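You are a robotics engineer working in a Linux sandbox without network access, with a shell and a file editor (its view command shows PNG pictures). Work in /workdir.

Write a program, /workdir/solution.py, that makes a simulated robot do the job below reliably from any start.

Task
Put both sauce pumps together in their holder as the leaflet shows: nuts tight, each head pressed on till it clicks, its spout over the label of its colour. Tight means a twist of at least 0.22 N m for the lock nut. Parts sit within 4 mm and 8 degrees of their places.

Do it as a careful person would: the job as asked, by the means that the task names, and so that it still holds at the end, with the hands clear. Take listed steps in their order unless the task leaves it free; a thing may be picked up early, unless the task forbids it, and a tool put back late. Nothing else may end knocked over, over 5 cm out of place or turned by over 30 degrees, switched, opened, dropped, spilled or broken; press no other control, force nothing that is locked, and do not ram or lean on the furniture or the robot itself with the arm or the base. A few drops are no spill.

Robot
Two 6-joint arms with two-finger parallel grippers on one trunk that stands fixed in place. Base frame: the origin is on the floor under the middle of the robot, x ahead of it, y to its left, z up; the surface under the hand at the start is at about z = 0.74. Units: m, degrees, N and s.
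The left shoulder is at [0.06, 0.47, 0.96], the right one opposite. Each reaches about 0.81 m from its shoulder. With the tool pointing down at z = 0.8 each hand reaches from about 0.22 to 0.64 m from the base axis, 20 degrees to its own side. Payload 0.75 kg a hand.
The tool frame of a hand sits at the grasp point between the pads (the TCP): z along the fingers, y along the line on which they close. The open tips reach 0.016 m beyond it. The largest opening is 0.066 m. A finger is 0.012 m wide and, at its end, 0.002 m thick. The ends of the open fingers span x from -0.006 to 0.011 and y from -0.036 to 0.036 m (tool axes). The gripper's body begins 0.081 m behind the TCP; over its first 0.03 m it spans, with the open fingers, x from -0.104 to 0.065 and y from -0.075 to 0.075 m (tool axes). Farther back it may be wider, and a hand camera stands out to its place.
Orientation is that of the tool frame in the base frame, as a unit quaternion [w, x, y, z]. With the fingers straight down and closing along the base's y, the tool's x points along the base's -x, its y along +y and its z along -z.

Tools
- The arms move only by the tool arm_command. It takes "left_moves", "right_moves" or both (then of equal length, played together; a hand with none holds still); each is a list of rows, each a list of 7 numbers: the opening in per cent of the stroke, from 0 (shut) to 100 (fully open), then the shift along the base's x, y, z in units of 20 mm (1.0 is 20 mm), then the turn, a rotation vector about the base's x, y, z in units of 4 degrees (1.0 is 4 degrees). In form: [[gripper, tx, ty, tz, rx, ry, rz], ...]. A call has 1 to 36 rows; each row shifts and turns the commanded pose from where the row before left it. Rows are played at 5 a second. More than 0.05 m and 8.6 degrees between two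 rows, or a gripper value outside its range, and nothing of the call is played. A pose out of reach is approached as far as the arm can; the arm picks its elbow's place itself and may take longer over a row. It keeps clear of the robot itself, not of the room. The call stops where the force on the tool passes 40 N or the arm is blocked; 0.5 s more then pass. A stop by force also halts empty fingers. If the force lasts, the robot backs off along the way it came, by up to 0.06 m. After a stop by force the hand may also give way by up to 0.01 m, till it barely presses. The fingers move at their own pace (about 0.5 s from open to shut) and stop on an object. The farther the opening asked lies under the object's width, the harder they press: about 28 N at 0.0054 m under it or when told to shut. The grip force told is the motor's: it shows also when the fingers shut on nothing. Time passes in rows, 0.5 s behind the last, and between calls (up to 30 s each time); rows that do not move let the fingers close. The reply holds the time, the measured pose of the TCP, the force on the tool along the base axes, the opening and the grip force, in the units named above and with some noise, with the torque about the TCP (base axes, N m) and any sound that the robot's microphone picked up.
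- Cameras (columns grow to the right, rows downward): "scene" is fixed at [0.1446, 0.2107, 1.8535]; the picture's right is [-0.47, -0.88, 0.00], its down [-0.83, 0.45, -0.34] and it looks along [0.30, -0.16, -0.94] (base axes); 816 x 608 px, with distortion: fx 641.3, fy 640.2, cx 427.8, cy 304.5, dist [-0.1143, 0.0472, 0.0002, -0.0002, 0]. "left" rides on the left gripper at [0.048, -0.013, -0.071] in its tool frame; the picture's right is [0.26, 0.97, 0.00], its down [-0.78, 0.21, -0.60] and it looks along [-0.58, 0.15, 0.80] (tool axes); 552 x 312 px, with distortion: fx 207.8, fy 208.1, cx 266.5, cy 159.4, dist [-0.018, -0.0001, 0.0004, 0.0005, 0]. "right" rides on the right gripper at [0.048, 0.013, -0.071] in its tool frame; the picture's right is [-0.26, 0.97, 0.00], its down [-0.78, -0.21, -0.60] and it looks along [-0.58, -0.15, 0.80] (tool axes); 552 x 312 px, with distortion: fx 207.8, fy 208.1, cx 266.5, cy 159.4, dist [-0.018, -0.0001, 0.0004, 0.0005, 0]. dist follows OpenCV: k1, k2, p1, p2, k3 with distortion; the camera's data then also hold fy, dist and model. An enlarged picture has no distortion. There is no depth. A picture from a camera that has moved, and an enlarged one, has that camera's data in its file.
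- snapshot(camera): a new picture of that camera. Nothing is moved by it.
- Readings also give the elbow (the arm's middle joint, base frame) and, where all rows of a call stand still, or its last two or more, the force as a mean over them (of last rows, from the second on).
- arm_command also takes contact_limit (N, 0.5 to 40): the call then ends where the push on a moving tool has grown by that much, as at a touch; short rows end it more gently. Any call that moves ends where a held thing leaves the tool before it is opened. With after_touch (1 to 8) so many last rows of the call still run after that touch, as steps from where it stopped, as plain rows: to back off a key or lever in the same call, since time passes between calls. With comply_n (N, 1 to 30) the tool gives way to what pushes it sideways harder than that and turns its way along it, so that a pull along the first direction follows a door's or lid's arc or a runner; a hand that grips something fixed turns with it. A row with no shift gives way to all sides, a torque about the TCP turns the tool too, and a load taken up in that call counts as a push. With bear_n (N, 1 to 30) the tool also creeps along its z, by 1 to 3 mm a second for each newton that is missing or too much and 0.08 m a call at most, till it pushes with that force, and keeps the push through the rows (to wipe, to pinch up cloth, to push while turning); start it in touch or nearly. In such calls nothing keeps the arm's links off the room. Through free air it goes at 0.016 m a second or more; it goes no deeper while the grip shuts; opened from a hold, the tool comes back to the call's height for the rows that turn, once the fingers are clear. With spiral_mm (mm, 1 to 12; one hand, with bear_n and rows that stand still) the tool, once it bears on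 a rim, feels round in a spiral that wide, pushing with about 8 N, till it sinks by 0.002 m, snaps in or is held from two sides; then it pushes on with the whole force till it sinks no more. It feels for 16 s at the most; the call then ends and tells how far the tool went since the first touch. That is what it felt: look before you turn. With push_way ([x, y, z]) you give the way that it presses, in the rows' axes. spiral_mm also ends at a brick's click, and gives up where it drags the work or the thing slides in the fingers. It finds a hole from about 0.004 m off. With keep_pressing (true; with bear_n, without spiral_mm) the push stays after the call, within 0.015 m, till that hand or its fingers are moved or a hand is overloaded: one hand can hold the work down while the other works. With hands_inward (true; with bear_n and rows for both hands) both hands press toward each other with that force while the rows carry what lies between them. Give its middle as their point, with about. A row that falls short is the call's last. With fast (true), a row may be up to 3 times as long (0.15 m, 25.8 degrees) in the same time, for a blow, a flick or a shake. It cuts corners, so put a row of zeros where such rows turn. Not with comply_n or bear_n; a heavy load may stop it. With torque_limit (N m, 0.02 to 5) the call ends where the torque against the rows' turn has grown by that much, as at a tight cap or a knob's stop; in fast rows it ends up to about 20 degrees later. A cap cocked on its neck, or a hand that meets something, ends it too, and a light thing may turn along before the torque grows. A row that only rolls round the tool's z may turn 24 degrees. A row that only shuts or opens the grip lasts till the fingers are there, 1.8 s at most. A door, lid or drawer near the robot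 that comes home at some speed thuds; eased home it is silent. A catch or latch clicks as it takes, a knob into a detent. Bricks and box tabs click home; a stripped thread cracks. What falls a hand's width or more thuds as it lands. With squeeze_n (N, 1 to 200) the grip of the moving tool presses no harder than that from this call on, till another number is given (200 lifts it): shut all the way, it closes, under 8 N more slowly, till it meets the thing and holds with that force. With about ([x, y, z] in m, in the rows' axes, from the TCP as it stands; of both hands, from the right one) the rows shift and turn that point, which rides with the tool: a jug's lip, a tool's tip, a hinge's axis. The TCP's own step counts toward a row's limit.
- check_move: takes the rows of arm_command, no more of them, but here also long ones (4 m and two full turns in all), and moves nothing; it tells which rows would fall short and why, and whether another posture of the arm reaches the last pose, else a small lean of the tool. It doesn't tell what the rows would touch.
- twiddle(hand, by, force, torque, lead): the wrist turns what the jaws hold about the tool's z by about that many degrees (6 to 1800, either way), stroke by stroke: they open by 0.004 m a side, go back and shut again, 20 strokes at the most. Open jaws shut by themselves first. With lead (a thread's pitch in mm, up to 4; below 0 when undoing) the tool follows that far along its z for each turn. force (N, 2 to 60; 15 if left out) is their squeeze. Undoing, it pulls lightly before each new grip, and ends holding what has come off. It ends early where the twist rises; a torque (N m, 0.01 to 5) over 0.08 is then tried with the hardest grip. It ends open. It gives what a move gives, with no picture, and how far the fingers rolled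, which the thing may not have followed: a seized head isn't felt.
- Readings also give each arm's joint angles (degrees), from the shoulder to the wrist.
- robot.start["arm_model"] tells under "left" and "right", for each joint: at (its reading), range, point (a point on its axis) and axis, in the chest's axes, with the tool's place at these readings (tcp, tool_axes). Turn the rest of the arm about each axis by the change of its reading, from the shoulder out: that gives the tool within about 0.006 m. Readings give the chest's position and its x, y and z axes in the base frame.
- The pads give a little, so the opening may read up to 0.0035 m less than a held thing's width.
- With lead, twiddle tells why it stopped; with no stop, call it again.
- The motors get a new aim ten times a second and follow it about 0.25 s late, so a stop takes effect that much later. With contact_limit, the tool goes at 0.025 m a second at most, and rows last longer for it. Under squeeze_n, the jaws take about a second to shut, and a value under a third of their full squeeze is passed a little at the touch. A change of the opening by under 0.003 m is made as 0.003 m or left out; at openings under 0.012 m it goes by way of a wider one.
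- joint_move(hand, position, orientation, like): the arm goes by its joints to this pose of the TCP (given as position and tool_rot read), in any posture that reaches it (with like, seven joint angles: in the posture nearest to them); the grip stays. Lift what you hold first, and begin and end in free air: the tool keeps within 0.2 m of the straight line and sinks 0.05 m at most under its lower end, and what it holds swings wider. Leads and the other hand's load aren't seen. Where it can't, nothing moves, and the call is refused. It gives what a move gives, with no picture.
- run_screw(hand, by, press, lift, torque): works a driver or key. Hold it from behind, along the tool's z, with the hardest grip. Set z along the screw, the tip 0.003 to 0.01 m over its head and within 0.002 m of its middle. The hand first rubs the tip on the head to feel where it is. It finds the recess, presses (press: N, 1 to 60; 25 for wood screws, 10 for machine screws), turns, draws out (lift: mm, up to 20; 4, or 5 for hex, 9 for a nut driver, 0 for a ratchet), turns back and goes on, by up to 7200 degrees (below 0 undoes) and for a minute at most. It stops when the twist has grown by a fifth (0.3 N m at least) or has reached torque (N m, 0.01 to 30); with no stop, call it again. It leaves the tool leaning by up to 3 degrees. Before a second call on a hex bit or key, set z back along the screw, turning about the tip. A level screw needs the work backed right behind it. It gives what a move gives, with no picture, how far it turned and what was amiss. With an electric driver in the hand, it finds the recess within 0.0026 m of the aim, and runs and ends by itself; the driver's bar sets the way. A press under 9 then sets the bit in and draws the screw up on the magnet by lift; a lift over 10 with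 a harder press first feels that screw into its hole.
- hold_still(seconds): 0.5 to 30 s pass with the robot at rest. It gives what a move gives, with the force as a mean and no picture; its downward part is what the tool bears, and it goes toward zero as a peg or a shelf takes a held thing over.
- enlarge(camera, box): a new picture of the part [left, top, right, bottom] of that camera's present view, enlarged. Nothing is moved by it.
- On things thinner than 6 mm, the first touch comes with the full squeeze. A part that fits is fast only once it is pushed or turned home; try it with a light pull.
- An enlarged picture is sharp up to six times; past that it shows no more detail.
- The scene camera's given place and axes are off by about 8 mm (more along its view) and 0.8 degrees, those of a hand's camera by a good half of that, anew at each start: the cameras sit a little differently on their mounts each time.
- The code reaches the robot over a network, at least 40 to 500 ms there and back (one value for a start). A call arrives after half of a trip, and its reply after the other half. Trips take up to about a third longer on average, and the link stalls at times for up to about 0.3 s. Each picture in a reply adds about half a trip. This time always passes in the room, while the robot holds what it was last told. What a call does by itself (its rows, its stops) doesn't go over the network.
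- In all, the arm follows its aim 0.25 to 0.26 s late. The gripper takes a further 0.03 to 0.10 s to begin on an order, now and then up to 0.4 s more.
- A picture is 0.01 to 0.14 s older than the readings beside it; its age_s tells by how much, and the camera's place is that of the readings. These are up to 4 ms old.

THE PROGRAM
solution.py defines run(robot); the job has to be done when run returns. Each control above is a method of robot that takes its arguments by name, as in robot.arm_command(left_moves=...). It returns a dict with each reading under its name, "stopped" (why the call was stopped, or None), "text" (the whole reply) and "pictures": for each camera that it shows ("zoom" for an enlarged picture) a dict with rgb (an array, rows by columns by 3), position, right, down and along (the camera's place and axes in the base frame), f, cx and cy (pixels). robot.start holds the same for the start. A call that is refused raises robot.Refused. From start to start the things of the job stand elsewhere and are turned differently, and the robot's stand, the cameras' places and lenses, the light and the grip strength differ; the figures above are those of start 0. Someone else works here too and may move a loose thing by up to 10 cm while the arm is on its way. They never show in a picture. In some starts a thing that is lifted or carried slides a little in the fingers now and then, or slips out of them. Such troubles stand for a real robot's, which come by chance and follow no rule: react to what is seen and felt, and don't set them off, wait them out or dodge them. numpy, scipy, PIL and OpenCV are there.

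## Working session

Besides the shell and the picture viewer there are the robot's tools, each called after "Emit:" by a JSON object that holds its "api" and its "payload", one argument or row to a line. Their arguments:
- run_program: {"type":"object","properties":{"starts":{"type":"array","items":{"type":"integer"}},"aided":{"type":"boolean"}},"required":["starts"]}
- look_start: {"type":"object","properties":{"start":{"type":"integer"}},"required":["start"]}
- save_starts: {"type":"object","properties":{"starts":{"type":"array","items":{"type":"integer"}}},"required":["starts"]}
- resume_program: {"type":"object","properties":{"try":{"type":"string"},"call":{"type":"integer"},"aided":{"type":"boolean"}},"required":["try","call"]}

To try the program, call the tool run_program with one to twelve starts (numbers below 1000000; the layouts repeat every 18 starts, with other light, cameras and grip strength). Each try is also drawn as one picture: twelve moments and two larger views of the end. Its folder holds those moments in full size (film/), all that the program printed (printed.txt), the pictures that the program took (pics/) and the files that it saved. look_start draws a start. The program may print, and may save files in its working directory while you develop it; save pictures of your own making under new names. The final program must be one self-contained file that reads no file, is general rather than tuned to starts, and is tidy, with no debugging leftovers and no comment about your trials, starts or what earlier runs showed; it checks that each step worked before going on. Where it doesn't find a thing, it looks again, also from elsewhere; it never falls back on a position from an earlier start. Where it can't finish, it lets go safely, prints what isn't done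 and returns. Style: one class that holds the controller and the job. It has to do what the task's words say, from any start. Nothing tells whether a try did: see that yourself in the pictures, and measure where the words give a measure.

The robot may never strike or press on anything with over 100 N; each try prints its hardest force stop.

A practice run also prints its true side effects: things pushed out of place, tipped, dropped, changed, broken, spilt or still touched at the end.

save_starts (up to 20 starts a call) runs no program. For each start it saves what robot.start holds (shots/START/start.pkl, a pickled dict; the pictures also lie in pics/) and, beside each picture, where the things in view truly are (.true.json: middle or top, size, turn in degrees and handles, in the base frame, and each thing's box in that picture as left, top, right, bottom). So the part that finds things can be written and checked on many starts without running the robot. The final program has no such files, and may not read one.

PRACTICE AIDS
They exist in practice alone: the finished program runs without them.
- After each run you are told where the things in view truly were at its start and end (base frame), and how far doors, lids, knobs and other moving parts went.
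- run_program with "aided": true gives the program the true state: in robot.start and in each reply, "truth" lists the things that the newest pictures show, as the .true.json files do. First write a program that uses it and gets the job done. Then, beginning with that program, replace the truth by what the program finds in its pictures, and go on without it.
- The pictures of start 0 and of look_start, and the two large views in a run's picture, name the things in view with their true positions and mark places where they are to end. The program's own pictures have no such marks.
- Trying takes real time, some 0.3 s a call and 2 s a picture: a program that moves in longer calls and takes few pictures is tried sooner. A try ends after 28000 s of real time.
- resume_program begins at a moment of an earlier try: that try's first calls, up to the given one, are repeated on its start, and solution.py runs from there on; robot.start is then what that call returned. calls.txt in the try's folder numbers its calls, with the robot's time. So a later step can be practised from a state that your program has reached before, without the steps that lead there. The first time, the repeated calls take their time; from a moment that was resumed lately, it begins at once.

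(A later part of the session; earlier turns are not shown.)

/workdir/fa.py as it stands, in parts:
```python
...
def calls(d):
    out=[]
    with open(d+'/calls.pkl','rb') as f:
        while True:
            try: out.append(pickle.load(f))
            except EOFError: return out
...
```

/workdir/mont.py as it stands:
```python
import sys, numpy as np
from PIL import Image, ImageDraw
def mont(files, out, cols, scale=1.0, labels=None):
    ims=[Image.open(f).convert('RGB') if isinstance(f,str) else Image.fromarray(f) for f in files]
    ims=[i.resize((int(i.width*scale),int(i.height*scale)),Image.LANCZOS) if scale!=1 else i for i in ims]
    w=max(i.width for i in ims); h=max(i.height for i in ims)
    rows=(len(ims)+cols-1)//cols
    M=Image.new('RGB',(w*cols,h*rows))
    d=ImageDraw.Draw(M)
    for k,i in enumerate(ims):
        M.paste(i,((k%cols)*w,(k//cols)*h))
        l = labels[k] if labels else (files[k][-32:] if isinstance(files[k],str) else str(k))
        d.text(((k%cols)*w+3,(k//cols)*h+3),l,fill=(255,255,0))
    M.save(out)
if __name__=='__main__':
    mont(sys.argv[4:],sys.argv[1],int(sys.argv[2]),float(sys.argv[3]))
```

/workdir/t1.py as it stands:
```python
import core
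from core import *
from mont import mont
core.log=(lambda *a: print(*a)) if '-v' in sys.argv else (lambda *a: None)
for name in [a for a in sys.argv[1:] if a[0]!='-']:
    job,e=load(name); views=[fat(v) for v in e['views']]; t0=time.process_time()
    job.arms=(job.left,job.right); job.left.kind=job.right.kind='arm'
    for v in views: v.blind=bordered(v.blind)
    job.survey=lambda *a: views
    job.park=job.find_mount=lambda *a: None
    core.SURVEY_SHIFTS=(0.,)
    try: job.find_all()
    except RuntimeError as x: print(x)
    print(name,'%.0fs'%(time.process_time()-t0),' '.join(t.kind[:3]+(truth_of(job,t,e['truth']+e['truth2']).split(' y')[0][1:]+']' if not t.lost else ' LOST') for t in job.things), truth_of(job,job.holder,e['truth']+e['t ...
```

```bash
cd /workdir; for s in 181 197; do echo == $s; sed -n '/mark surveyed/,$p' runs/031_start$s/log.txt | cut -c1-200; done
```

```text
== 181
== mark surveyed call 40 t 69 06:05:33 cpu 22 rss 266
drag [-120.   -8.    0.] left [ 0.   27.29 91.28] least 0.012 1.247318626662294
   look 42 l holder 0.95 n148 s2.2 [ 0. -0. -0.  0. -0.  0.] T[-2 0 -0 y-0 t0 z0.740]
   shove 2.7 [-0.94  0.38  0.45 -0.13 -0.68  0.01] [13.7, -9.2, -4.2] [ 1.88 -1.1   0.79  0.3   0.08  0.37]
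   shove 3.5 [-1.46  0.58  0.45 -0.13 -0.6   0.02] [14.8, -6.3, -8.1] [ 2.36 -1.1   0.89  0.42  0.07  0.61]
   shove 4.3 [-1.85  0.58  0.15 -0.12 -0.64  0.06] [13.7, -6.1, -5.1] [ 2.78 -1.13  0.92  0.92  0.08  0.45]
   shove 5.0 [-2.12  0.7   0.15 -0.06 -0.71  0.07] [13.9, -4.6, -4.2] [ 3.19 -1.13  0.95  1.44  0.05  0.33]
   shove 5.7 [-3.48  0.91  0.24 -0.18 -0.26  0.34] [12.1, -2.9, -1.7] [ 3.63 -1.01  1.    0.93 -0.17  0.77]
   shove 6.4 [-4.68  1.01  0.35 -0.2  -0.15  0.34] [14.2, -1.4, -4.8] [ 4.08 -0.98  1.06  0.95 -0.19  1.08]
   shove 7.1 [-6.06  1.04  0.36 -0.22  0.03  0.4 ] [16.9, -3.0, -3.2] [ 4.5  -0.95  1.14  0.86 -0.27  1.39]
   shove 7.8 [-7.35  1.09  0.36 -0.29  0.13  0.34] [17.3, -3.2, -1.9] [ 4.96 -0.9   1.13  0.9  -0.17  1.69]
   shove 8.5 [-9.36  1.01  0.35 -0.24  0.26  0.28] [18.6, -2.3, -0.2] [ 5.31 -0.83  1.11  0.98 -0.24  1.93]
   shove 9.1 [-11.69   1.08   0.57  -0.26   0.13   0.27] [16.9, -1.8, 0.7] [ 5.63 -0.71  0.92  1.66 -0.12  1.55]
   shove 9.6 [-15.11   0.63   0.4   -0.43   0.59   0.44] [16.5, 2.4, 1.0] [ 5.98 -0.66  1.    0.99 -0.25  2.11]
   shove 10.2 [-18.17   0.39   0.4   -0.39   0.56   0.52] [17.3, 1.5, -0.3] [ 6.27 -0.7   1.11  1.29 -0.36  2.02]
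   shove 10.5 [-23.76  -0.37   0.49  -0.38   0.81   0.42] [17.9, 1.1, 0.6] [ 6.38 -0.49  0.91  1.13 -0.45  2.25]
   shove 11.0 [-27.98  -1.01   0.51  -0.37   0.77   0.51] [20.4, -0.8, -0.5] [ 6.67 -0.65  1.21  1.23 -0.58  2.36]
   shove 11.4 [-32.89  -2.05   0.61  -0.44   0.88   0.23] [18.8, 1.6, -0.1] [ 6.91 -0.59  1.19  1.09 -0.44  2.81]
   shove 11.7 [-38.44  -3.01   0.72  -0.41   0.85   0.32] [19.5, 3.5, 0.8] [ 7.   -0.6   1.25  1.39 -0.63  2.56]
   shove 11.7 [-48.02  -5.     0.71  -0.3    0.88  -0.06] [18.3, 1.8, 2.6] [ 6.73 -0.39  0.91  1.7  -0.68  2.34]
   shove 11.8 [-57.07  -6.68   0.86  -0.36   0.83  -0.44] [20.7, 0.4, 0.9] [ 6.81 -0.45  1.03  1.58 -0.48  2.82]
   shove 11.8 [-66.83  -8.19   0.97  -0.22   0.71  -0.88] [20.1, 1.8, 0.1] [ 6.74 -0.44  1.    1.75 -0.45  3.04]
   shove 11.8 [-77.54  -9.84   1.27  -0.37   0.84  -0.99] [20.2, 0.2, 0.9] [ 6.69 -0.38  1.    1.47 -0.39  3.23]
   shove 11.5 [-90.05 -11.76   1.38  -0.22   0.85  -1.41] [18.8, 0.4, 0.2] [ 6.43 -0.34  0.96  1.38 -0.45  3.51]
   shove 11.3 [-102.75  -13.22    1.59   -0.18    0.78   -1.62] [19.9, -1.6, 1.2] [ 6.28 -0.36  0.99  1.39 -0.45  3.59]
   shove 11.1 [-115.24  -14.68    1.7    -0.41    0.85   -1.45] [19.9, -1.1, -0.3] [ 6.2  -0.4   1.07  1.27 -0.4   3.36]
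   look 74 l holder 0.97 n155 s0.9 [ 2.1 -1.6 -0.   0.   0.  -1.5] T[-4 0 -0 y-1 t0 z0.740]
      moved holder (0.94, 3.8)
   look 77 r holder 0.93 n271 s2.1 [-2.6  6.   0.2  0.   0.  -0. ] T[-1 -6 -0 y-1 t0 z0.740]
dragged [-115.24  -14.68    0.  ] [-115.81  -10.28    0.14] [-115.78  -10.32    0.11    0.01    0.     -1.54]
== mark found call 77 t 166 06:07:39 cpu 23 rss 266
push back [115.89  10.68  -0.  ]
  touch left [115.84  -0.47   0.03] [-24.47  74.37  56.85] -33.23228881974795 30.0 2.1984229208899553 0.24373921193754455
   look 80 l holder 0.93 n170 s2.4 [ 2.4 -4.8 -0.   0.   0.  -0.2] T[-3 -1 -0 y-1 t0 z0.740]
   shove 2.5 [ 3.8   1.42  0.41  0.29 -0.08 -0.89] [-7.4, 4.5, 0.9] [-1.71  0.57 -1.11 -0.1   0.31 -0.31]
   shove 3.3 [ 3.74  0.36  0.29  0.42  0.13 -1.37] [-10.7, 4.8, 1.2] [-2.38  0.67 -1.27 -0.91  0.3   0.34]
   shove 4.1 [ 3.82  0.33  0.16  0.55  0.27 -1.53] [-11.2, 6.5, 1.6] [-2.74  0.62 -1.17 -1.93  0.29  1.26]
   shove 4.9 [ 4.06  0.76 -0.11  0.86  0.22 -1.45] [-15.2, 7.7, 1.9] [-3.22  0.53 -1.07 -2.29 -0.05  1.36]
   shove 5.5 [ 5.9   0.27  0.39  0.76 -0.35 -1.39] [-15.6, 6.0, 2.7] [-3.69  0.45 -1.08 -0.87  0.02 -0.2 ]
   shove 6.3 [ 5.99  0.28 -0.03  1.06 -0.4  -2.03] [-15.7, 7.8, 1.2] [-4.22  0.48 -1.25 -1.26  0.05  0.46]
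   shove 7.1 [ 6.28  0.82 -0.42  1.23 -0.38 -2.25] [-16.9, 6.7, 1.4] [-4.57  0.45 -1.3  -1.78  0.12  1.  ]
   shove 7.3 [13.56  4.38  0.2   1.27 -0.6  -1.19] [-17.3, 8.7, 1.5] [-4.18  0.42 -1.2  -1.52 -0.08  0.38]
   shove 7.6 [19.4   5.29 -0.33  1.5  -0.63 -1.33] [-17.1, 7.6, 2.0] [-4.44  0.5  -1.49 -1.29 -0.19  0.15]
   shove 7.8 [28.11  7.15 -0.42  1.54 -0.54 -1.28] [-16.3, 7.1, 1.4] [-4.11  0.51 -1.53 -1.86 -0.06  0.95]
   shove 7.9 [36.5   4.33  0.71  1.33 -0.67 -1.4 ] [-17.5, 7.4, 2.2] [-4.36  0.43 -1.19 -1.83 -0.19  0.84]
   shove 8.1 [44.16  4.77 -0.01  1.52 -0.66 -1.63] [-17.8, 6.5, 1.7] [-4.47  0.41 -1.33 -1.81 -0.27  0.98]
   shove 8.1 [54.25  5.98 -0.11  1.48 -0.55 -1.44] [-18.0, 7.6, 1.6] [-4.18  0.35 -1.25 -2.36 -0.26  1.56]
   shove 8.1 [63.93  5.27  1.11  1.36 -0.5  -1.71] [-17.6, 7.9, 2.5] [-4.17  0.51 -1.27 -2.9  -0.3   2.26]
   shove 8.0 [74.75  6.21 -0.46  1.4  -0.87 -1.2 ] [-16.9, 7.5, 0.8] [-4.21  0.29 -1.4  -1.   -0.28  0.05]
   shove 7.8 [87.08  5.26  0.55  1.29 -0.8  -1.27] [-18.2, 7.0, 1.4] [-4.01  0.23 -1.02 -1.82 -0.47  1.04]
   shove 7.8 [97.71  4.96  1.38  1.23 -0.62 -1.21] [-17.0, 6.4, 1.7] [-4.05  0.43 -1.17 -2.07 -0.7   1.08]
   shove 7.8 [107.5    4.87   1.02   1.4   -0.58  -1.34] [-16.7, 5.5, 1.0] [-4.11  0.42 -1.19 -2.08 -0.9   1.19]
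   shove 7.7 [116.74   5.19   0.36   1.29  -0.66  -1.41] [-17.1, 6.8, 1.5] [-3.96  0.31 -1.22 -2.06 -0.66  1.31]
   look 104 l holder 0.71 n159 s1.0 [-0.3 -0.6 -0.  -0.   0.   3.9] T[-15 -25 -0 y-0 t0 z0.740]
      moved holder (0.61, 2.3)
   look 107 r holder 0.92 n281 s3.2 [-10.7 -21.3   0.1   0.    0.   -0.3] T[-5 -4 -1 y-0 t0 z0.740]
pushed [116.74   5.19   0.  ] [ -7.59 -31.84   0.16   0.03   0.02   1.83] T[-5 -4 -1 y-0 t0 z0.740]
push back [ 7.47 31.41 -0.  ]
== mark end call 113 t 249 06:10:17 cpu 26 rss 266
== 197
== mark surveyed call 40 t 68 06:05:15 cpu 22 rss 266
drag [-64. -72.   0.] right [-62.83 -54.    90.83] least 0.012 1.3805373764422137
   look 42 r holder 0.95 n178 s3.0 [-0.2 -0.6  0.1  0.  -0.  -0. ] T[-5 -0 -1 y0 t0 z0.740]
   shove 2.5 [-1.92 -3.18  0.18  0.2  -1.41  0.6 ] [8.7, 14.5, -4.6] [ 0.25 -1.48  1.07 -0.08  0.77 -0.3 ]
   shove 2.9 [-4.59 -7.75  0.61 -0.04 -1.67  0.53] [9.5, 16.5, -4.9] [ 0.27 -1.13  0.43  0.68  0.84 -0.74]
   shove 3.3 [ -7.67 -12.02   0.76  -0.15  -1.37   0.48] [10.1, 14.8, -4.4] [ 0.41 -1.11  0.62  0.43  0.76 -0.28]
   shove 3.6 [-11.04 -16.47   0.73  -0.09  -1.43   0.48] [11.2, 16.8, -4.3] [ 0.48 -0.97  0.34  0.86  0.99 -0.56]
   shove 4.1 [-14.04 -19.87   0.92  -0.13  -1.26   0.22] [10.4, 14.9, -5.1] [ 0.56 -1.25  1.09  0.6   0.62 -0.15]
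   shove 4.4 [-17.87 -24.19   1.34  -0.12  -1.34  -0.06] [10.3, 15.9, -3.3] [ 0.51 -1.06  0.83  1.02  0.5  -0.61]
   shove 4.7 [-21.54 -28.7    1.76  -0.09  -0.89  -0.11] [11.7, 16.9, -3.5] [ 0.69 -0.94  0.97  0.53  0.55 -0.04]
   shove 5.1 [-24.85 -33.15   1.8   -0.14  -0.99  -0.14] [10.6, 13.9, -0.7] [ 0.75 -0.97  1.04  0.87  0.56 -0.08]
   shove 5.4 [-28.51 -37.79   1.96  -0.02  -0.63  -0.16] [10.5, 15.1, -0.4] [ 0.92 -0.76  0.9   0.65  0.82  0.18]
   shove 5.7 [-32.84 -42.93   2.19  -0.04  -0.79  -0.18] [9.6, 12.7, -0.8] [ 0.9  -0.6   0.59  1.18  0.88 -0.16]
   shove 6.0 [-36.88 -47.56   2.52   0.09  -0.61  -0.14] [10.5, 13.3, 0.2] [ 1.02 -0.54  0.7   1.13  1.06  0.07]
   shove 6.3 [-41.57 -52.3    2.44   0.04  -0.59  -0.43] [10.1, 13.9, -0.2] [ 0.97 -0.59  0.85  1.21  0.78 -0.04]
   shove 6.5 [-45.71 -57.24   2.85   0.1   -0.71  -0.46] [9.1, 14.3, 0.6] [ 1.   -0.55  0.84  1.58  0.8  -0.2 ]
   shove 6.9 [-49.49 -61.35   3.15   0.2   -0.39  -0.55] [12.1, 15.0, -0.2] [ 1.15 -0.58  1.2   1.2   0.85  0.31]
   shove 7.2 [-53.58 -66.08   3.14   0.16  -0.34  -0.69] [12.0, 12.8, -1.1] [ 1.17 -0.5   1.14  1.36  0.8   0.26]
   shove 7.4 [-58.47 -70.99   3.22   0.05  -0.21  -0.88] [12.2, 15.3, 0.2] [ 1.14 -0.47  1.24  1.25  0.58  0.43]
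   look 67 r holder 0.99 n187 s1.8 [ 6.  -0.8  0.1  0.   0.  -0.7] T[-9 -1 -1 y1 t0 z0.740]
   look 70 l holder 0.95 n269 s1.7 [-1.3 -1.   0.   0.   0.   0.1] T[-8 -0 -1 y1 t0 z0.740]
dragged [-58.47 -70.99   0.  ] [-53.78 -72.8    0.09] [-53.96 -73.41   0.16   0.01  -0.    -0.7 ]
== mark found call 70 t 151 06:06:57 cpu 23 rss 266
push back [54.13 73.43 -0.  ]
  touch right [72.35 31.19  0.  ] [-136.57  -60.61   55.3 ] 35.325356064074995 40.0 11.526390105672872 0.341193801199855
   look 73 r holder 0.93 n323 s2.4 [-0.3  0.7  0.  -0.  -0.  -0.1] T[-8 -1 -1 y1 t0 z0.740]
   shove 2.5 [ 0.28  7.9   3.59  0.35 -0.2   1.41] [-6.8, -5.1, 2.8] [-1.88  0.61 -0.7   0.43  0.49 -0.73]
   shove 3.2 [ 0.11 11.2   4.13  0.25 -0.4   2.02] [-9.0, -5.0, 1.1] [-2.55  0.64 -0.74  0.41  0.47 -0.59]
   shove 4.0 [ 0.13 12.66  4.    0.19 -0.33  2.27] [-10.9, -4.7, 1.8] [-2.95  0.57 -0.66 -0.17  0.63 -0.09]
   shove 4.8 [ 0.1  12.88  4.01 -0.   -0.33  2.52] [-10.1, -4.3, 0.8] [-3.3   0.6  -0.71 -0.77  0.75  0.55]
   shove 5.5 [ 0.01 15.29  5.22  0.56 -0.65  2.54] [-12.5, -3.2, 3.0] [-3.8   0.51 -0.65  0.59  0.82 -1.2 ]
   shove 6.3 [ 0.03 15.64  5.2   0.47 -0.73  2.81] [-14.1, -5.0, 1.8] [-4.18  0.54 -0.8   0.57  0.94 -1.17]
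   shove 7.1 [-0.32 16.07  4.97  0.33 -0.9   3.14] [-15.4, -4.3, 1.8] [-4.59  0.47 -0.85  0.64  1.02 -1.13]
   shove 7.9 [-0.32 16.27  5.02  0.16 -0.96  3.36] [-16.4, -4.6, 1.0] [-4.91  0.43 -0.81  0.09  1.13 -0.52]
   shove 8.6 [ 0.55 16.64  5.42  0.04 -1.2   3.38] [-16.6, -5.1, 1.4] [-5.25  0.35 -0.69 -0.18  1.   -0.27]
   shove 9.4 [ 0.56 16.84  5.41  0.03 -1.21  3.41] [-17.6, -4.8, 1.8] [-5.65  0.38 -0.86 -0.23  1.03 -0.49]
   shove 9.9 [ 4.37 17.5   6.94 -0.02 -1.58  3.57] [-15.3, -2.0, 0.9] [-5.62  0.32 -0.56 -0.46  1.13  0.18]
   shove 10.2 [11.2  17.51  8.   -0.07 -1.91  3.29] [-17.3, -5.7, 2.4] [-5.5   0.4  -0.64 -0.13  0.97 -0.06]
   shove 10.4 [19.71 18.5   8.28  0.16 -1.88  2.8 ] [-15.7, -3.4, 1.0] [-5.27  0.44 -0.78  0.33  1.03 -0.86]
   shove 10.6 [25.54 22.63  7.82  0.03 -2.02  3.22] [-17.0, -5.5, 2.6] [-5.53  0.38 -0.86  0.7   1.02 -1.02]
   shove 10.8 [33.19 25.    8.95  0.1  -1.91  3.11] [-16.2, -6.3, 2.6] [-5.43  0.52 -0.86  0.11  1.11 -0.5 ]
   shove 10.9 [41.17 27.58  8.55 -0.01 -1.94  3.03] [-16.8, -6.3, 2.2] [-5.42  0.47 -0.88  0.02  1.   -0.43]
   shove 11.0 [49.92 30.67  8.14 -0.04 -1.89  2.93] [-16.6, -5.6, 1.7] [-5.33  0.36 -0.78 -0.27  0.97 -0.18]
   shove 11.1 [57.19 35.8   9.23 -0.04 -1.83  3.13] [-16.3, -3.1, 1.9] [-5.5   0.43 -0.64 -1.09  0.85  0.64]
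   shove 11.1 [65.82 39.06  9.04 -0.   -1.79  3.03] [-16.6, -5.3, 1.3] [-5.46  0.38 -0.61 -1.27  0.79  0.7 ]
      moved holder (0.73, 2.0)
   look 97 r holder 0.80 n344 s2.1 [ 3.8 -1.5  0.1 -0.1  0.2  8.4] T[-13 -31 -1 y-5 t0 z0.740]
      moved holder (0.55, 4.7)
   look 100 l holder 0.95 n261 s3.7 [ -3.3 -27.    0.1   0.1  -0.   -4.7] T[-8 -3 -1 y0 t0 z0.740]
pushed [65.82 39.06  0.  ] [ 12.04 -62.07   0.33  -0.07   0.14   2.93] T[-8 -3 -1 y0 t0 z0.740]
push back [-12.75  61.98  -0.  ]
  touch right [14.91  7.58 -0.05] [-134.87  -57.41   56.85] 23.955448683266745 30.0 18.496276307310897 0.5442788786492421
   look 103 r holder 0.85 n319 s1.0 [-0.8 -1.5 -0.  -0.   0.1 -0.4] T[-7 -2 -1 y0 t0 z0.740]
   shove 2.5 [-1.55 11.03  5.65  0.48 -0.39  1.67] [-8.6, -5.1, 1.0] [-1.96  0.91 -0.94 -0.5   0.23 -0.06]
   shove 3.2 [-2.32 15.67  5.34  0.4  -0.62  2.04] [-10.3, -5.2, 0.1] [-2.74  0.78 -0.89 -0.21  0.03 -0.62]
   shove 3.9 [-2.52 17.48  5.35  0.32 -0.5   2.33] [-11.1, -4.8, 1.0] [-3.13  0.73 -0.8  -0.88 -0.17 -0.15]
   shove 4.7 [-2.72 18.17  4.92  0.21 -0.73  2.38] [-12.6, -5.0, 1.9] [-3.57  0.64 -0.89 -0.68 -0.32 -0.65]
   shove 5.5 [-3.08 19.69  5.82  0.22 -0.97  2.73] [-12.7, -2.4, 1.4] [-4.    0.62 -0.83 -0.8  -0.41 -0.6 ]
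   shove 6.3 [-3.13 20.58  5.93  0.31 -1.1   3.11] [-14.4, -4.1, 1.9] [-4.31  0.63 -0.99 -1.   -0.22 -0.47]
   shove 7.1 [-3.15 21.09  5.91  0.08 -1.24  3.6 ] [-15.8, -4.2, 1.9] [-4.63  0.6  -1.03 -1.29 -0.32 -0.  ]
   shove 7.8 [-3.3  22.15  6.62  0.29 -1.51  3.43] [-17.3, -3.7, 2.2] [-5.07  0.59 -1.09 -1.01 -0.38 -0.86]
   shove 8.5 [-2.26 23.17  7.03  0.24 -1.97  3.89] [-16.7, -5.0, 1.5] [-5.36  0.48 -1.03 -0.76 -0.32 -0.85]
   shove 9.1 [-2.26 23.48  7.03  0.19 -2.05  4.02] [-17.7, -5.4, 2.4] [-5.62  0.42 -1.03 -0.96 -0.4  -0.79]
   shove 9.7 [-1.19 23.86  8.12  0.06 -2.45  4.37] [-17.1, -5.5, 2.8] [-5.84  0.43 -1.   -0.78 -0.5  -0.71]
   shove 10.2 [-0.99 24.07  8.13 -0.01 -2.51  4.56] [-17.8, -4.1, 0.6] [-6.02  0.38 -0.98 -1.03 -0.57 -0.48]
   shove 10.6 [ 2.43 22.75  8.22 -0.05 -2.59  4.58] [-18.8, -4.6, 2.1] [-5.8   0.32 -0.92 -1.36 -0.5   0.01]
   look 121 r holder 0.59 n328 s1.1  T[-3 -23 -1 y1 t0 z0.740]
   look 124 l holder 0.95 n262 s3.0 [  2.5 -22.3   0.    0.    0.    0.7] T[-6 -1 -1 y1 t0 z0.740]
pushed [ 2.43 22.75  0.  ] [ 16.12 -63.12   0.35  -0.09   0.2    3.27] T[-6 -1 -1 y1 t0 z0.740]
push back [-16.91  63.01  -0.  ]
== mark end call 130 t 283 06:09:39 cpu 28 rss 266
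```

```bash
cd /workdir; for s in 191 195 192 184 183; do echo == $s; sed -n '/mark surveyed/,$p' runs/031_start$s/log.txt | awk '/shove/{n++; if(n%4==0)print; next}{print}' | cut -c1-200; done
```

```text
== 191
== mark surveyed call 40 t 61 06:05:31 cpu 21 rss 268
drag [-120.  -24.    0.] left [ -0.   -27.83  90.83] least 0.012 6.164448436396108
   look 42 l holder 0.94 n178 s3.2 [-0.1  0.  -0.1 -0.  -0.   0.1] T[2 -5 -0 y-1 t0 z0.740]
   shove 5.0 [-1.99 -0.25  0.61 -0.03 -0.71  0.05] [18.2, -5.1, -1.9] [ 3.55 -1.07  0.79  0.87  0.16  0.17]
   shove 7.9 [-6.5  -0.66  0.53 -0.23 -0.08  0.05] [20.4, -2.3, 1.8] [ 5.49 -0.79  0.73  1.44  0.13  0.85]
STOP 64 stopped in row 5 (left hand): the arm was blocked; the commanded pose is now the measured one [] 0.0269 0.0659
   shove 10.1 [-18.71  -1.77   0.52  -0.08   0.78  -0.13] [-0.3, -0.5, 0.0] [0. 0. 0. 0. 0. 0.]
   look 68 l holder 0.99 n174 s0.3 [ 1.2  0.1  0.  -0.   0.  -0.4] T[1 -5 -0 y-1 t0 z0.740]
   look 71 r holder 0.92 n330 s1.7 [ 0.4  1.2  0.  -0.  -0.  -0.1] T[0 -6 -0 y-1 t0 z0.740]
dragged [-18.71  -1.77   0.  ] [-17.17  -0.45   0.04] [-17.3   -0.43  -0.03  -0.    -0.02  -0.4 ]
drag [-104.  -24.    0.] right [ 42.29 -54.    91.28] least 0.012 5.631268050630621
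   look 73 r holder 0.92 n189 s1.8 [-0.7 -0.1  0.   0.  -0.   0.1] T[1 -6 -0 y-1 t0 z0.740]
   shove 4.5 [-7.61 -4.12  0.84  1.66  0.38 -1.39] [16.8, 10.2, -4.2] [ 2.96 -0.95  0.35  0.32  1.56  0.89]
   shove 7.0 [-15.81  -6.88   0.99   1.5    1.1   -1.51] [16.9, 7.3, -4.6] [ 4.47 -0.85  0.51  0.6   1.69  0.59]
   shove 8.6 [-35.96 -11.03   1.44   1.31   1.69  -1.51] [18.7, 7.4, -4.3] [ 5.33 -0.53  0.26  0.49  1.83  0.41]
   shove 9.5 [-64.55 -16.01   1.88   0.91   2.11  -1.31] [18.1, 5.6, -0.7] [ 5.7  -0.58  0.76  0.73  1.4  -0.22]
   shove 9.9 [-98.67 -22.07   2.64   0.67   2.43  -1.22] [17.6, 5.3, -0.1] [ 5.78 -0.39  0.77  0.64  1.29 -0.73]
   look 102 r holder 0.95 n170 s1.7 [-0.2 -1.6  0.   0.  -0.  -3. ] T[2 -7 -0 y-0 t0 z0.740]
   look 105 l holder 0.93 n332 s2.5 [ 0.5 -2.4 -0.  -0.  -0.   0. ] T[2 -4 -0 y-0 t0 z0.740]
dragged [-104.15  -23.01    0.  ] [-103.87  -27.01    0.02] [-121.84  -27.57   -0.01   -0.     -0.02   -3.32]
== mark found call 105 t 213 06:08:45 cpu 24 rss 268
push back [121.85  26.76   0.  ]
  touch left [118.72  36.87   0.08] [ 24.71 -80.07  50.88] 29.251748721670303 59.999999999999986 20.937634729126767 18.308553509950812
      moved holder (0.87, 2.3)
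   look 107 l holder 0.91 n112 s1.2 [ 1.5  0.3  0.  -0.   0.   1.3] T[0 -4 -0 y-2 t0 z0.740]
   shove 4.5 [-0.18 -2.71  1.44  0.43 -0.57 -1.46] [-11.0, -2.5, -0.7] [-3.77  0.   -0.13 -1.5  -0.12  0.02]
   shove 7.5 [ 3.11 -3.77  5.84  0.88 -1.78 -2.24] [-16.9, 1.2, 0.0] [-5.96  0.12 -0.23 -1.88 -0.17  0.13]
   shove 7.6 [39.54  7.34  8.12  0.88 -2.35 -1.51] [-15.4, -3.0, -0.9] [-5.74 -0.04  0.23 -1.82 -0.47  0.02]
   shove 7.6 [77.93 20.89 11.15  1.47 -2.81 -1.42] [-16.1, 1.8, 0.7] [-5.68  0.25 -0.28 -1.3  -0.78 -0.05]
   shove 7.4 [118.02  35.01  12.82   1.57  -2.35  -1.31] [-16.8, 3.6, 2.1] [-5.37  0.78 -0.89 -1.5  -0.52  0.17]
      moved holder (0.72, 2.4)
   look 131 l holder 0.92 n82 s3.5 [  0.6 -24.3  -0.    0.   -0.2   2.6] T[1 -11 -0 y-1 t0 z0.740]
   look 134 r holder 0.93 n322 s1.7 [ 0.4 -3.6  0.   0.   0.  -0.5] T[1 -8 -0 y-1 t0 z0.740]
pushed [118.02  35.01   0.  ] [ -1.33 -20.14   0.01   0.02  -0.2    0.08] T[1 -8 -0 y-1 t0 z0.740]
push back [ 1.33 20.16  0.  ]
== mark end call 140 t 288 06:10:17 cpu 26 rss 268
== 195
== mark surveyed call 40 t 71 06:05:11 cpu 21 rss 270
drag [-72. -24.   0.] right [-41.69  54.    91.63] least 0.012 0.9700714755888689
   look 42 r holder 0.91 n155 s1.8 [-0.   0.2  0.1  0.   0.   0. ] T[-5 -6 -1 y-1 t0 z0.740]
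   shove 4.4 [-8.46 -6.36  0.59  1.11  0.04 -0.38] [16.4, 10.4, -4.4] [ 2.8  -0.94  0.65  0.86  0.96  1.34]
   shove 6.6 [-19.62 -10.86   0.8    1.     0.93  -0.58] [15.6, 7.6, -3.6] [ 4.12 -0.68  0.52  0.99  1.03  1.39]
   shove 8.3 [-38.27 -15.9    1.23   0.97   1.54  -0.73] [16.0, 7.0, 0.0] [ 4.96 -0.57  0.63  0.97  1.09  1.35]
   shove 9.0 [-68.4  -23.35   2.01   0.61   1.94  -1.04] [16.5, 5.4, 0.9] [ 5.06 -0.48  0.88  1.29  0.82  0.44]
   look 66 r holder 0.93 n169 s0.8 [ 0.9  0.7  0.   0.   0.  -1.7] T[-6 -7 -1 y-1 t0 z0.740]
   look 69 l holder 0.93 n239 s1.8 [ 0.5 -1.3  0.   0.   0.  -0. ] T[-6 -6 -1 y-1 t0 z0.740]
dragged [-68.4  -23.35   0.  ] [-67.07 -23.97   0.05] [-67.08 -23.78   0.1    0.     0.    -1.62]
== mark found call 69 t 153 06:06:48 cpu 22 rss 270
push back [67.12 24.17 -0.  ]
  touch right [68.13 20.9   0.03] [-41.17  75.84  55.3 ] 23.05696360792504 40.0 3.626973640486749 1.1626735617388757
      moved holder (0.83, 3.1)
   look 72 r holder 0.86 n48 s2.3 [ 2.6 -0.1  0.1  0.1  0.1  0.1] T[-9 -6 -1 y-1 t0 z0.740]
   shove 4.7 [ 2.26 13.89  7.4   0.1  -0.81  2.17] [-11.4, -2.8, 1.7] [-3.69  0.6  -0.19 -1.28 -0.07  0.44]
   shove 7.8 [ 3.   17.51  9.06 -0.04 -1.74  3.55] [-15.5, -1.5, 1.2] [-5.53  0.54 -0.39 -1.18  0.38  0.33]
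   shove 10.3 [10.1  20.59 13.33 -0.23 -2.9   4.19] [-16.6, 0.6, -0.3] [-6.98  0.61 -0.32 -1.17  0.21  0.33]
STOP 87 stopped in row 5 (right hand): the arm was blocked (hand on something outside); the commanded pose is now the measured one [] 0.066 0.0
   look 91 r holder 0.83 n178 s2.1 [11.8 -3.3  0.   0.   0.   0.8] T[-24 -25 -1 y-1 t0 z0.740]
      moved holder (0.61, 3.9)
   look 94 l holder 0.90 n236 s3.0 [-13.9 -18.5  -0.    0.   -0.    0.2] T[-10 -7 -1 y-1 t0 z0.740]
pushed [14.27 21.7   0.  ] [-52.39 -24.09   0.2    0.07   0.07  -0.49] T[-10 -7 -1 y-1 t0 z0.740]
push back [52.4  24.21 -0.  ]
  touch right [54.47 17.9  -0.02] [-41.17  75.84  55.3 ] 24.187945964369842 40.0 3.284746029328533 0.6765627813266315
   look 97 r holder 0.82 n49 s1.3 [ 0.8 -0.4  0.2 -0.   0.   0.2] T[-11 -6 -1 y-1 t0 z0.740]
   shove 3.3 [ 1.28  9.25  5.9   0.47 -0.45  1.88] [-8.1, -2.5, 1.3] [-2.45  1.02 -1.22  0.11  0.73 -0.66]
   shove 6.2 [ 2.37 15.98  7.34  0.14 -0.9   3.08] [-13.2, -4.0, 0.5] [-4.33  0.66 -0.56 -1.4   0.66  0.69]
   shove 9.3 [ 3.33 18.67  9.04  0.14 -1.93  4.01] [-16.3, -0.2, 1.2] [-6.11  0.6  -0.85 -0.75  0.92 -0.26]
   shove 11.2 [18.93 21.14 14.   -0.01 -2.99  4.34] [-17.6, -1.9, 1.7] [-6.84  0.91 -1.06 -0.51  0.89 -0.27]
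STOP 114 stopped in row 5 (right hand): the arm was blocked (hand on something outside); the commanded pose is now the measured one [] 0.066 0.0
   look 118 r holder 0.85 n180 s2.5 [14.1  9.9  0.   0.   0.   0.5] T[-27 -42 -1 y-1 t0 z0.740]
   look 121 l holder 0.50 n234 s3.9  T[-27 -42 -1 y-1 t0 z0.740]
holder [0.95 0.98 0.97 0.99 0.99 0.9 ] [0.86] [443.24  43.13 739.87] 84.73905425205083
holder [0.8  0.88 0.95 0.99 0.73] [0.35] [443.35  43.16 739.98] -95.08910196163848
pushed [28.38 23.87  0.  ] [-31.18 -27.58  -0.16   0.     0.02   0.06] T[-5 -6 -0 y-1 t0 z0.740]
push back [31.18 27.57  0.  ]
== mark end call 144 t 326 06:10:05 cpu 35 rss 291
== 192
== mark surveyed call 40 t 69 06:05:02 cpu 20 rss 267
drag [-80. -16.   0.] left [-114.5    26.69   91.63] least 0.012 -1.805106834276873
   look 42 l holder 0.92 n167 s1.5 [ 0.1 -0.1 -0.  -0.  -0.  -0. ] T[-5 -1 -0 y0 t0 z0.740]
   shove 5.2 [-0.66  0.34  0.08 -0.37 -0.48  0.37] [12.9, -0.6, -7.3] [ 3.72 -0.76  0.41  1.53  0.67  1.3 ]
   shove 7.4 [-11.34  -4.19   0.65  -0.9    0.73   0.99] [14.3, 3.3, -3.1] [ 4.85 -0.6   0.42  1.31  0.85  0.85]
   shove 8.5 [-37.48 -10.31   1.35  -1.08   1.22   1.13] [16.7, -0.1, -4.7] [ 5.72 -0.67  0.74  0.48  0.43  1.78]
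   shove 8.8 [-72.51 -18.1    1.8   -1.27   1.31   1.49] [15.3, 1.1, 0.6] [ 5.66 -0.47  0.42  0.66  0.62  1.  ]
   look 67 l holder 0.95 n199 s1.2 [0.5 1.4 0.  0.  0.  2.3] T[-6 1 -0 y-0 t0 z0.740]
      moved holder (0.88, 2.7)
   look 70 r holder 0.91 n365 s1.0 [-1.   4.2  0.   0.   0.  -0.6] T[-4 -3 -0 y1 t0 z0.740]
dragged [-81.5  -20.12   0.  ] [-82.04 -14.48   0.05] [-81.92 -14.61   0.03   0.     0.     1.7 ]
== mark found call 70 t 152 06:06:42 cpu 22 rss 267
push back [81.54 14.44 -0.  ]
  touch right [77.02 27.23 -0.  ] [-135.13   -2.47   56.85] 40.4732600967402 30.0 2.3092182712887848 0.8085731281281034
   look 72 r holder 0.80 n269 s2.9 [ 1.6  0.5  0.3 -0.   0.  -0.4] T[-6 -4 -1 y1 t0 z0.740]
   shove 5.8 [-10.27 -25.11  11.57  -1.45  -1.53  -0.35] [1.1, 3.7, -2.4] [-3.12  3.99 -5.01  0.74 -1.48 -2.64]
   shove 7.8 [  7.97 -29.06  15.97  -1.6   -2.26  -0.8 ] [-0.3, -2.7, 0.1] [-3.07  4.83 -5.89  0.49 -1.45 -2.34]
   shove 8.2 [ 41.55 -18.44  22.76  -1.07  -2.51  -0.68] [-2.9, -4.6, 0.4] [-2.98  5.84 -6.62  0.8  -1.13 -2.42]
   shove 11.4 [ 39.11 -12.2   19.87  -1.25  -3.09   0.59] [-11.7, -6.3, -0.7] [-5.63  5.5  -7.13  1.37 -0.99 -3.93]
   shove 14.2 [ 44.65 -14.2   19.24  -1.97  -3.81   1.49] [-16.4, -12.2, 1.2] [-6.92  5.68 -7.99  1.12 -1.   -3.56]
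   shove 14.2 [ 86.08 -12.34  22.12  -1.74  -4.67   0.03] [-14.5, -11.2, 0.9] [-5.65  6.07 -8.79  2.43 -0.42 -4.69]
   look 100 r holder 0.52 n321 s4.3  T[-54 26 -1 y4 t0 z0.740]
      moved holder None
   look 103 l holder 0.73 n212 s3.9 [-23.4  33.8  -0.1  -0.   -0.    3.5] T[-32 -9 -0 y0 t0 z0.740]
pushed [ 86.08 -12.34   0.  ] [-17.66   7.35   0.19  -0.03   0.01   4.73] T[-32 -9 -0 y0 t0 z0.740]
push back [16.63 -7.86 -0.  ]
== mark end call 109 t 234 06:08:11 cpu 24 rss 267
== 184
== mark surveyed call 40 t 80 06:05:34 cpu 22 rss 267
drag [-48.  -8.   0.] left [-82.29 -54.    91.28] least 0.012 0.7493498564695005
   look 42 l holder 0.97 n244 s2.7 [ 0.4 -0.2  0.  -0.   0.  -0. ] T[-1 1 -1 y-0 t0 z0.740]
   shove 5.1 [-1.72  0.78  0.64 -0.09 -0.25  0.12] [13.9, -6.1, -4.0] [ 3.79 -0.64  0.32  0.65 -0.14  1.  ]
   shove 7.9 [-6.02  0.27  0.82 -0.24  0.27  0.23] [15.4, 1.7, -0.9] [ 5.67 -0.49  0.41  0.76 -0.4   1.86]
   shove 9.6 [-24.73  -4.95   1.65  -0.67   0.72   0.04] [17.6, 1.7, 0.4] [ 6.48 -0.23  0.32  0.92 -0.5   1.99]
   look 65 l holder 0.99 n257 s0.5 [ 2.8 -0.2  0.  -0.   0.  -0. ] T[-2 1 -1 y-0 t0 z0.740]
   look 68 r holder 0.90 n311 s2.5 [ 0.1  1.6  0.1 -0.   0.  -0.3] T[-2 -1 -1 y0 t0 z0.740]
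dragged [-47.61 -11.02   0.  ] [-44.73  -9.61   0.07] [-44.36  -9.83   0.09  -0.     0.    -0.33]
== mark found call 68 t 165 06:07:17 cpu 23 rss 267
push back [44.43  9.8  -0.  ]
  touch left [41.8  -6.68  0.  ] [-135.03  -39.26   56.85] -36.07735848697148 30.0 2.5037345180200368 0.3141736918173012
   look 71 l holder 0.94 n224 s2.0 [ 0.3 -0.4  0.  -0.   0.   0.1] T[-3 -1 -1 y-0 t0 z0.740]
   shove 2.8 [-0.5  -1.76  0.49  0.5   0.29 -1.27] [-12.9, 6.5, 2.1] [-2.08  0.59 -0.96 -1.56 -0.04  1.07]
   shove 6.0 [-0.31 -2.04 -1.57  1.13 -0.15 -1.92] [-16.1, 7.9, 1.6] [-3.69  0.09 -0.87 -1.78 -0.12  1.13]
   shove 7.1 [26.24  0.13  0.42  1.13 -0.52 -1.  ] [-16.3, 7.7, 1.6] [-3.33  0.39 -1.23 -1.27 -0.26  0.48]
   look 87 l holder 0.86 n221 s1.9 [ -4.  -10.    0.    0.    0.    2.1] T[-3 -0 -1 y-0 t0 z0.740]
   look 90 r holder 0.91 n308 s1.6 [-0.6  0.9  0.  -0.   0.  -0.2] T[-3 -1 -1 y0 t0 z0.740]
pushed [39.79 -3.07  0.  ] [ -8.86 -22.4    0.17  -0.     0.01   1.72] T[-3 -1 -1 y0 t0 z0.740]
push back [ 8.47 22.54 -0.  ]
== mark end call 96 t 238 06:08:38 cpu 25 rss 267
== 183
== mark surveyed call 40 t 76 06:05:27 cpu 23 rss 267
drag [-32.   0.   0.] left [-114.5    26.69   91.63] least 0.012 0.6533318774530316
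   look 42 l holder 0.94 n185 s1.5 [ 0.1 -0.2 -0.  -0.  -0.  -0. ] T[-3 0 -0 y0 t0 z0.740]
   shove 5.1 [-0.95  0.95  0.19 -0.71 -0.31  0.44] [13.8, -3.1, -0.4] [ 3.58 -0.75  0.39  0.43  0.91  1.91]
   shove 7.9 [-6.63  2.02  0.54 -0.27  0.03  0.33] [16.0, -1.4, -2.5] [ 5.14 -0.57  0.57  1.52  0.69  1.82]
   shove 9.1 [-30.86  -0.96   0.82  -0.51   0.91   0.49] [16.8, 0.1, -0.5] [ 5.41 -0.39  0.47  0.99  0.68  1.67]
   look 62 l holder 0.98 n216 s0.3 [ 0.5 -0.9  0.  -0.   0.   0.1] T[-4 -0 -0 y-0 t0 z0.740]
   look 65 r holder 0.91 n352 s1.3 [ 0.1  0.8  0.   0.   0.  -0.1] T[-4 -1 -0 y0 t0 z0.740]
dragged [-30.86  -0.96   0.  ] [-30.19  -1.05   0.03] [-30.1   -1.22  -0.01  -0.01   0.     0.02]
== mark found call 65 t 152 06:07:01 cpu 24 rss 267
push back [30.09  1.22  0.  ]
== mark end call 71 t 167 06:07:14 cpu 24 rss 267
```

```bash
cd /workdir; cat > /tmp/t.py <<'EOF'
import fa, numpy as np, sys
for c in fa.calls('runs/031_start192'):
    if 69 <= c[0] <= 77:
        print(c[0], c[1], c[4][-4:], len(list(c[2].values())[0]), c[3]['text'][:600].replace('\n', ' | '))
        print()
EOF
PYTHONPATH=. python3 /tmp/t.py; sed -n 1,30p fa.py; cat fi.py
```

```text
from core import *
import glob
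def calls(d):
    out=[]
    with open(d+'/calls.pkl','rb') as f:
        while True:
            try: out.append(pickle.load(f))
            except EOFError: return out
def series(d,name,ck='begin.pkl'):
    job,_=load(d+'/'+ck); arm=getattr(job,name); C=calls(d)
    st=job.reply; w,*xyz=st[name+'_tool_rot']
    cmd=chain(arm,arm.rest)[0]; qc=arm.rest.copy(); R=[]
    for n,k,kw,r,fn in C:
        job.read(r); path=[qc]
        for row in kw.get(name+'_moves') or []:
            row=np.array(row); cmd=about(cmd[:3,3],np.r_[row[1:4]*.02,row[4:]*4*DEG])@cmd; qc=solve(arm,cmd,qc); path.append(qc)
        if r.get('stopped') and name+'_moves' in kw: cmd=chain(arm,arm.q)[0]; qc=arm.q.copy()
        T,p,a=chain(arm,arm.q); J=jacobian(p,a,T[:3,3]); W=np.r_[r[name+'_force'],r[name+'_wrist_torque']]
        R.append(Record(n=n,k=k,mine=name+'_moves' in kw,fn=fn,q=arm.q.copy(),qc=qc.copy(),path=np.array(path),tau=W@J,W=W,J=J,load=loads(arm,arm.q),stop=r.get('stopped'),T=T,kw=kw,width=arm.width))
    return R
if __name__=='__main__':
    import core; core.log_reply=lambda *a:None
    R=series(sys.argv[1],'right')
    for a,b in list(zip(R,R[1:]))[int(sys.argv[2]):int(sys.argv[3])]:
        print('%3d %-9s'%(b.n,b.fn[-3][:9] if b.k!='hold_still' else 'hold'),'dq',np.round((b.q-a.q)/DEG,2),'lag',np.round((b.qc-b.q)/DEG,2),'tau/kp',np.round(b.tau/STIFFNESS/DEG,2))
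import fa, numpy as np, glob, sys, re
np.set_printoptions(precision=1, suppress=True, linewidth=200)
mx={}
for d in sorted(glob.glob('runs/'+sys.argv[1]+'_*')):
    C=fa.calls(d); prev={}
    for n,k,kw,r,st in C:
        for name in('left','right'):
            p=np.array(r[name+'_position'])*1000; q=np.array(r[name+'_joint angles'])
            m=mx.setdefault(name,[q.copy(),q.copy()]); m[0]=np.minimum(m[0],q); m[1]=np.maximum(m[1],q)
            rows=kw.get(name+'_moves')
            if rows is not None and name in prev and 'bear' not in st and 'enter' not in st and not r['stopped']:
                e=np.array(rows)[:,1:4].sum(0)*20-(p-prev[name])
                if np.linalg.norm(e)>22: print(d[-3:],n,name,st[-5:-2],e,q,[l for l in r['text'].split('\n') if not re.match(r'(t:|left_|right_|chest)',l)])
            prev[name]=p
print(mx)Traceback (most recent call last):
  File "/tmp/t.py", line 1, in <module>
    import fa, numpy as np, sys
  File "/workdir/fa.py", line 1, in <module>
    from core import *
  File "/workdir/core.py", line 11, in <module>
    import cv2
ModuleNotFoundError: No module named 'cv2'
```

```bash
cd /workdir; cp /tmp/t.py t1.py; python3 t1.py; python3 fi.py 031
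```

```text
69 arm_command ['travel', 'glide', 'follow', 'play'] 16 t: 151.8 | left_position: [0.3246, 0.3972, 1.0378] | left_tool_rot: [0.069, -0.022, 0.997, -0.014] | left_force: [-0.4, -0.4, 0.6] | left_wrist_torque: [0.0, 0.06, 0.01] | left_grip_width: 0.0497 | left_finger_force: 0.1 | left_joint angles: [16.0, -21.1, 0.0, 116.0, -0.8, 77.0, 18.6] | left_elbow: [0.0099, 0.4839, 1.261] | right_position: [0.2996, -0.0987, 0.9225] | right_tool_rot: [0.232, -0.507, 0.822, 0.115] | right_force: [0.2, 0.4, -0.8] | right_wrist_torque: [-0.02, 0.03, 0.0] | right_grip_width: 0.066 | right_finger_force: 0.0 | right_joint angles: [57.0, 5.3, 0.0, 116.5, 1.0, 28.2, -7.1] | right_elbow: [0.107, -0.39

71 arm_command ['travel', 'glide', 'follow', 'play'] 12 t: 156.4 | left_position: [0.3247, 0.3971, 1.0379] | left_tool_rot: [0.07, -0.022, 0.997, -0.014] | left_force: [-0.3, -0.4, -0.8] | left_wrist_torque: [-0.02, 0.02, 0.02] | left_grip_width: 0.0497 | left_finger_force: 0.0 | left_joint angles: [16.0, -21.1, 0.0, 116.0, -0.8, 77.0, 18.6] | left_elbow: [0.0099, 0.4839, 1.261] | right_position: [0.2389, 0.0078, 0.8153] | right_tool_rot: [0.25, -0.378, 0.888, 0.083] | right_force: [-0.3, 0.0, 1.2] | right_wrist_torque: [-0.08, 0.0, -0.04] | right_grip_width: 0.066 | right_finger_force: 0.2 | right_joint angles: [76.0, 30.1, 0.0, 102.2, -39.0, 27.3, 61.6] | right_elbow: [0.1089, 

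73 arm_command ['push_holder_back', 'glide', 'follow', 'play'] 12 t: 158.0 | left_position: [0.3248, 0.3971, 1.038] | left_tool_rot: [0.07, -0.022, 0.997, -0.014] | left_force: [1.1, -0.2, 0.0] | left_wrist_torque: [0.0, 0.03, -0.01] | left_grip_width: 0.0497 | left_finger_force: 0.0 | left_joint angles: [16.0, -21.1, 0.0, 116.0, -0.8, 77.0, 18.6] | left_elbow: [0.0091, 0.4842, 1.2611] | right_position: [0.2396, 0.0088, 0.8152] | right_tool_rot: [0.25, -0.378, 0.887, 0.086] | right_force: [-0.4, -0.2, 1.0] | right_wrist_torque: [0.03, 0.01, 0.0] | right_grip_width: 0.0 | right_finger_force: 19.3 | right_joint angles: [75.8, 30.1, 0.0, 102.3, -38.9, 26.7, 61.6] | right_elbow: [0.1099, -0.27

74 arm_command ['push_holder_back', 'shove', 'bear', 'play'] 8 t: 160.4 | left_position: [0.3248, 0.397, 1.038] | left_tool_rot: [0.07, -0.022, 0.997, -0.014] | left_force: [-0.4, -0.1, 0.2] | left_mean force: [0.14, -0.2, 0.32] | left_wrist_torque: [0.01, 0.02, -0.01] | left_grip_width: 0.0497 | left_finger_force: 0.2 | left_joint angles: [16.0, -21.1, 0.0, 116.0, -0.8, 77.0, 18.6] | left_elbow: [0.0091, 0.4842, 1.2611] | right_position: [0.2315, -0.0058, 0.8237] | right_tool_rot: [0.25, -0.381, 0.887, 0.076] | right_force: [1.1, 3.7, -2.2] | right_mean force: [0.85, 3.58, -2.15] | right_wrist_torque: [0.12, 0.06, 0.08] | right_grip_width: 0.0 | right_finger_force: 19.6 | right_joint ang

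75 arm_command ['push_holder_back', 'shove', 'bear', 'play'] 7 t: 162.6 | left_position: [0.3248, 0.397, 1.038] | left_tool_rot: [0.07, -0.021, 0.997, -0.014] | left_force: [-0.7, -1.0, 0.0] | left_mean force: [-0.16, -0.08, 0.25] | left_wrist_torque: [-0.04, 0.05, -0.02] | left_grip_width: 0.0497 | left_finger_force: 0.0 | left_joint angles: [16.0, -21.1, 0.0, 116.0, -0.8, 77.0, 18.6] | left_elbow: [0.0091, 0.4842, 1.2611] | right_position: [0.2295, -0.0129, 0.8256] | right_tool_rot: [0.252, -0.381, 0.887, 0.073] | right_force: [1.5, 4.1, -1.9] | right_mean force: [1.14, 3.47, -1.77] | right_wrist_torque: [0.09, 0.05, 0.06] | right_grip_width: 0.0 | right_finger_force: 19.9 | right_joint

76 arm_command ['push_holder_back', 'shove', 'bear', 'play'] 6 t: 164.6 | left_position: [0.3248, 0.397, 1.0381] | left_tool_rot: [0.07, -0.021, 0.997, -0.014] | left_force: [-0.4, 0.1, 0.0] | left_mean force: [0.11, 0.14, 0.01] | left_wrist_torque: [0.03, 0.0, 0.01] | left_grip_width: 0.0497 | left_finger_force: 0.1 | left_joint angles: [16.0, -21.1, 0.0, 116.0, -0.8, 77.0, 18.6] | left_elbow: [0.0091, 0.4842, 1.2611] | right_position: [0.2295, -0.0164, 0.8263] | right_tool_rot: [0.257, -0.38, 0.886, 0.07] | right_force: [1.1, 3.7, -2.4] | right_mean force: [0.52, 4.2, -1.72] | right_wrist_torque: [-0.07, 0.0, -0.04] | right_grip_width: 0.0 | right_finger_force: 19.6 | right_joint angles

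77 arm_command ['push_holder_back', 'shove', 'bear', 'play'] 6 t: 166.5 | left_position: [0.3249, 0.397, 1.0381] | left_tool_rot: [0.07, -0.021, 0.997, -0.014] | left_force: [0.7, -0.3, -0.4] | left_mean force: [0.15, 0.18, 0.01] | left_wrist_torque: [0.0, -0.01, 0.02] | left_grip_width: 0.0497 | left_finger_force: 0.0 | left_joint angles: [16.0, -21.1, 0.0, 116.0, -0.8, 77.0, 18.6] | left_elbow: [0.0091, 0.4842, 1.2611] | right_position: [0.2306, -0.0181, 0.8263] | right_tool_rot: [0.257, -0.381, 0.886, 0.068] | right_force: [-0.3, 1.3, -2.2] | right_mean force: [0.6, 1.94, -1.95] | right_wrist_torque: [0.05, 0.03, 0.03] | right_grip_width: 0.0 | right_finger_force: 19.4 | right_joint an

192 73 right ['run', 'push_holder_back', 'glide'] [ 27.5  13.6 -17.5] [ 75.8  30.1   0.  102.3 -38.9  26.7  61.6] ["right hand out of reach, approached as far as the arm can: row 1 (row 1: the arm would meet the robot's body; short by 0.005 m and 0.0 degrees)", "right joints allow a turn about the tool's z of: [110.0, -230.0]"]
{'left': [array([ -0.7, -34.9,   0. ,  57.6, -65.7,  17.8, -25.8]), array([ 82.5,  62.5,   0. , 134.6,  17.5,  88.5, 128.6])], 'right': [array([ -0.5, -34.6,   0. ,  53.3, -79.9,  16.4, -73.4]), array([ 77.1,  56.2,   0. , 129.7,  55.8,  98.5, 108. ])]}
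```

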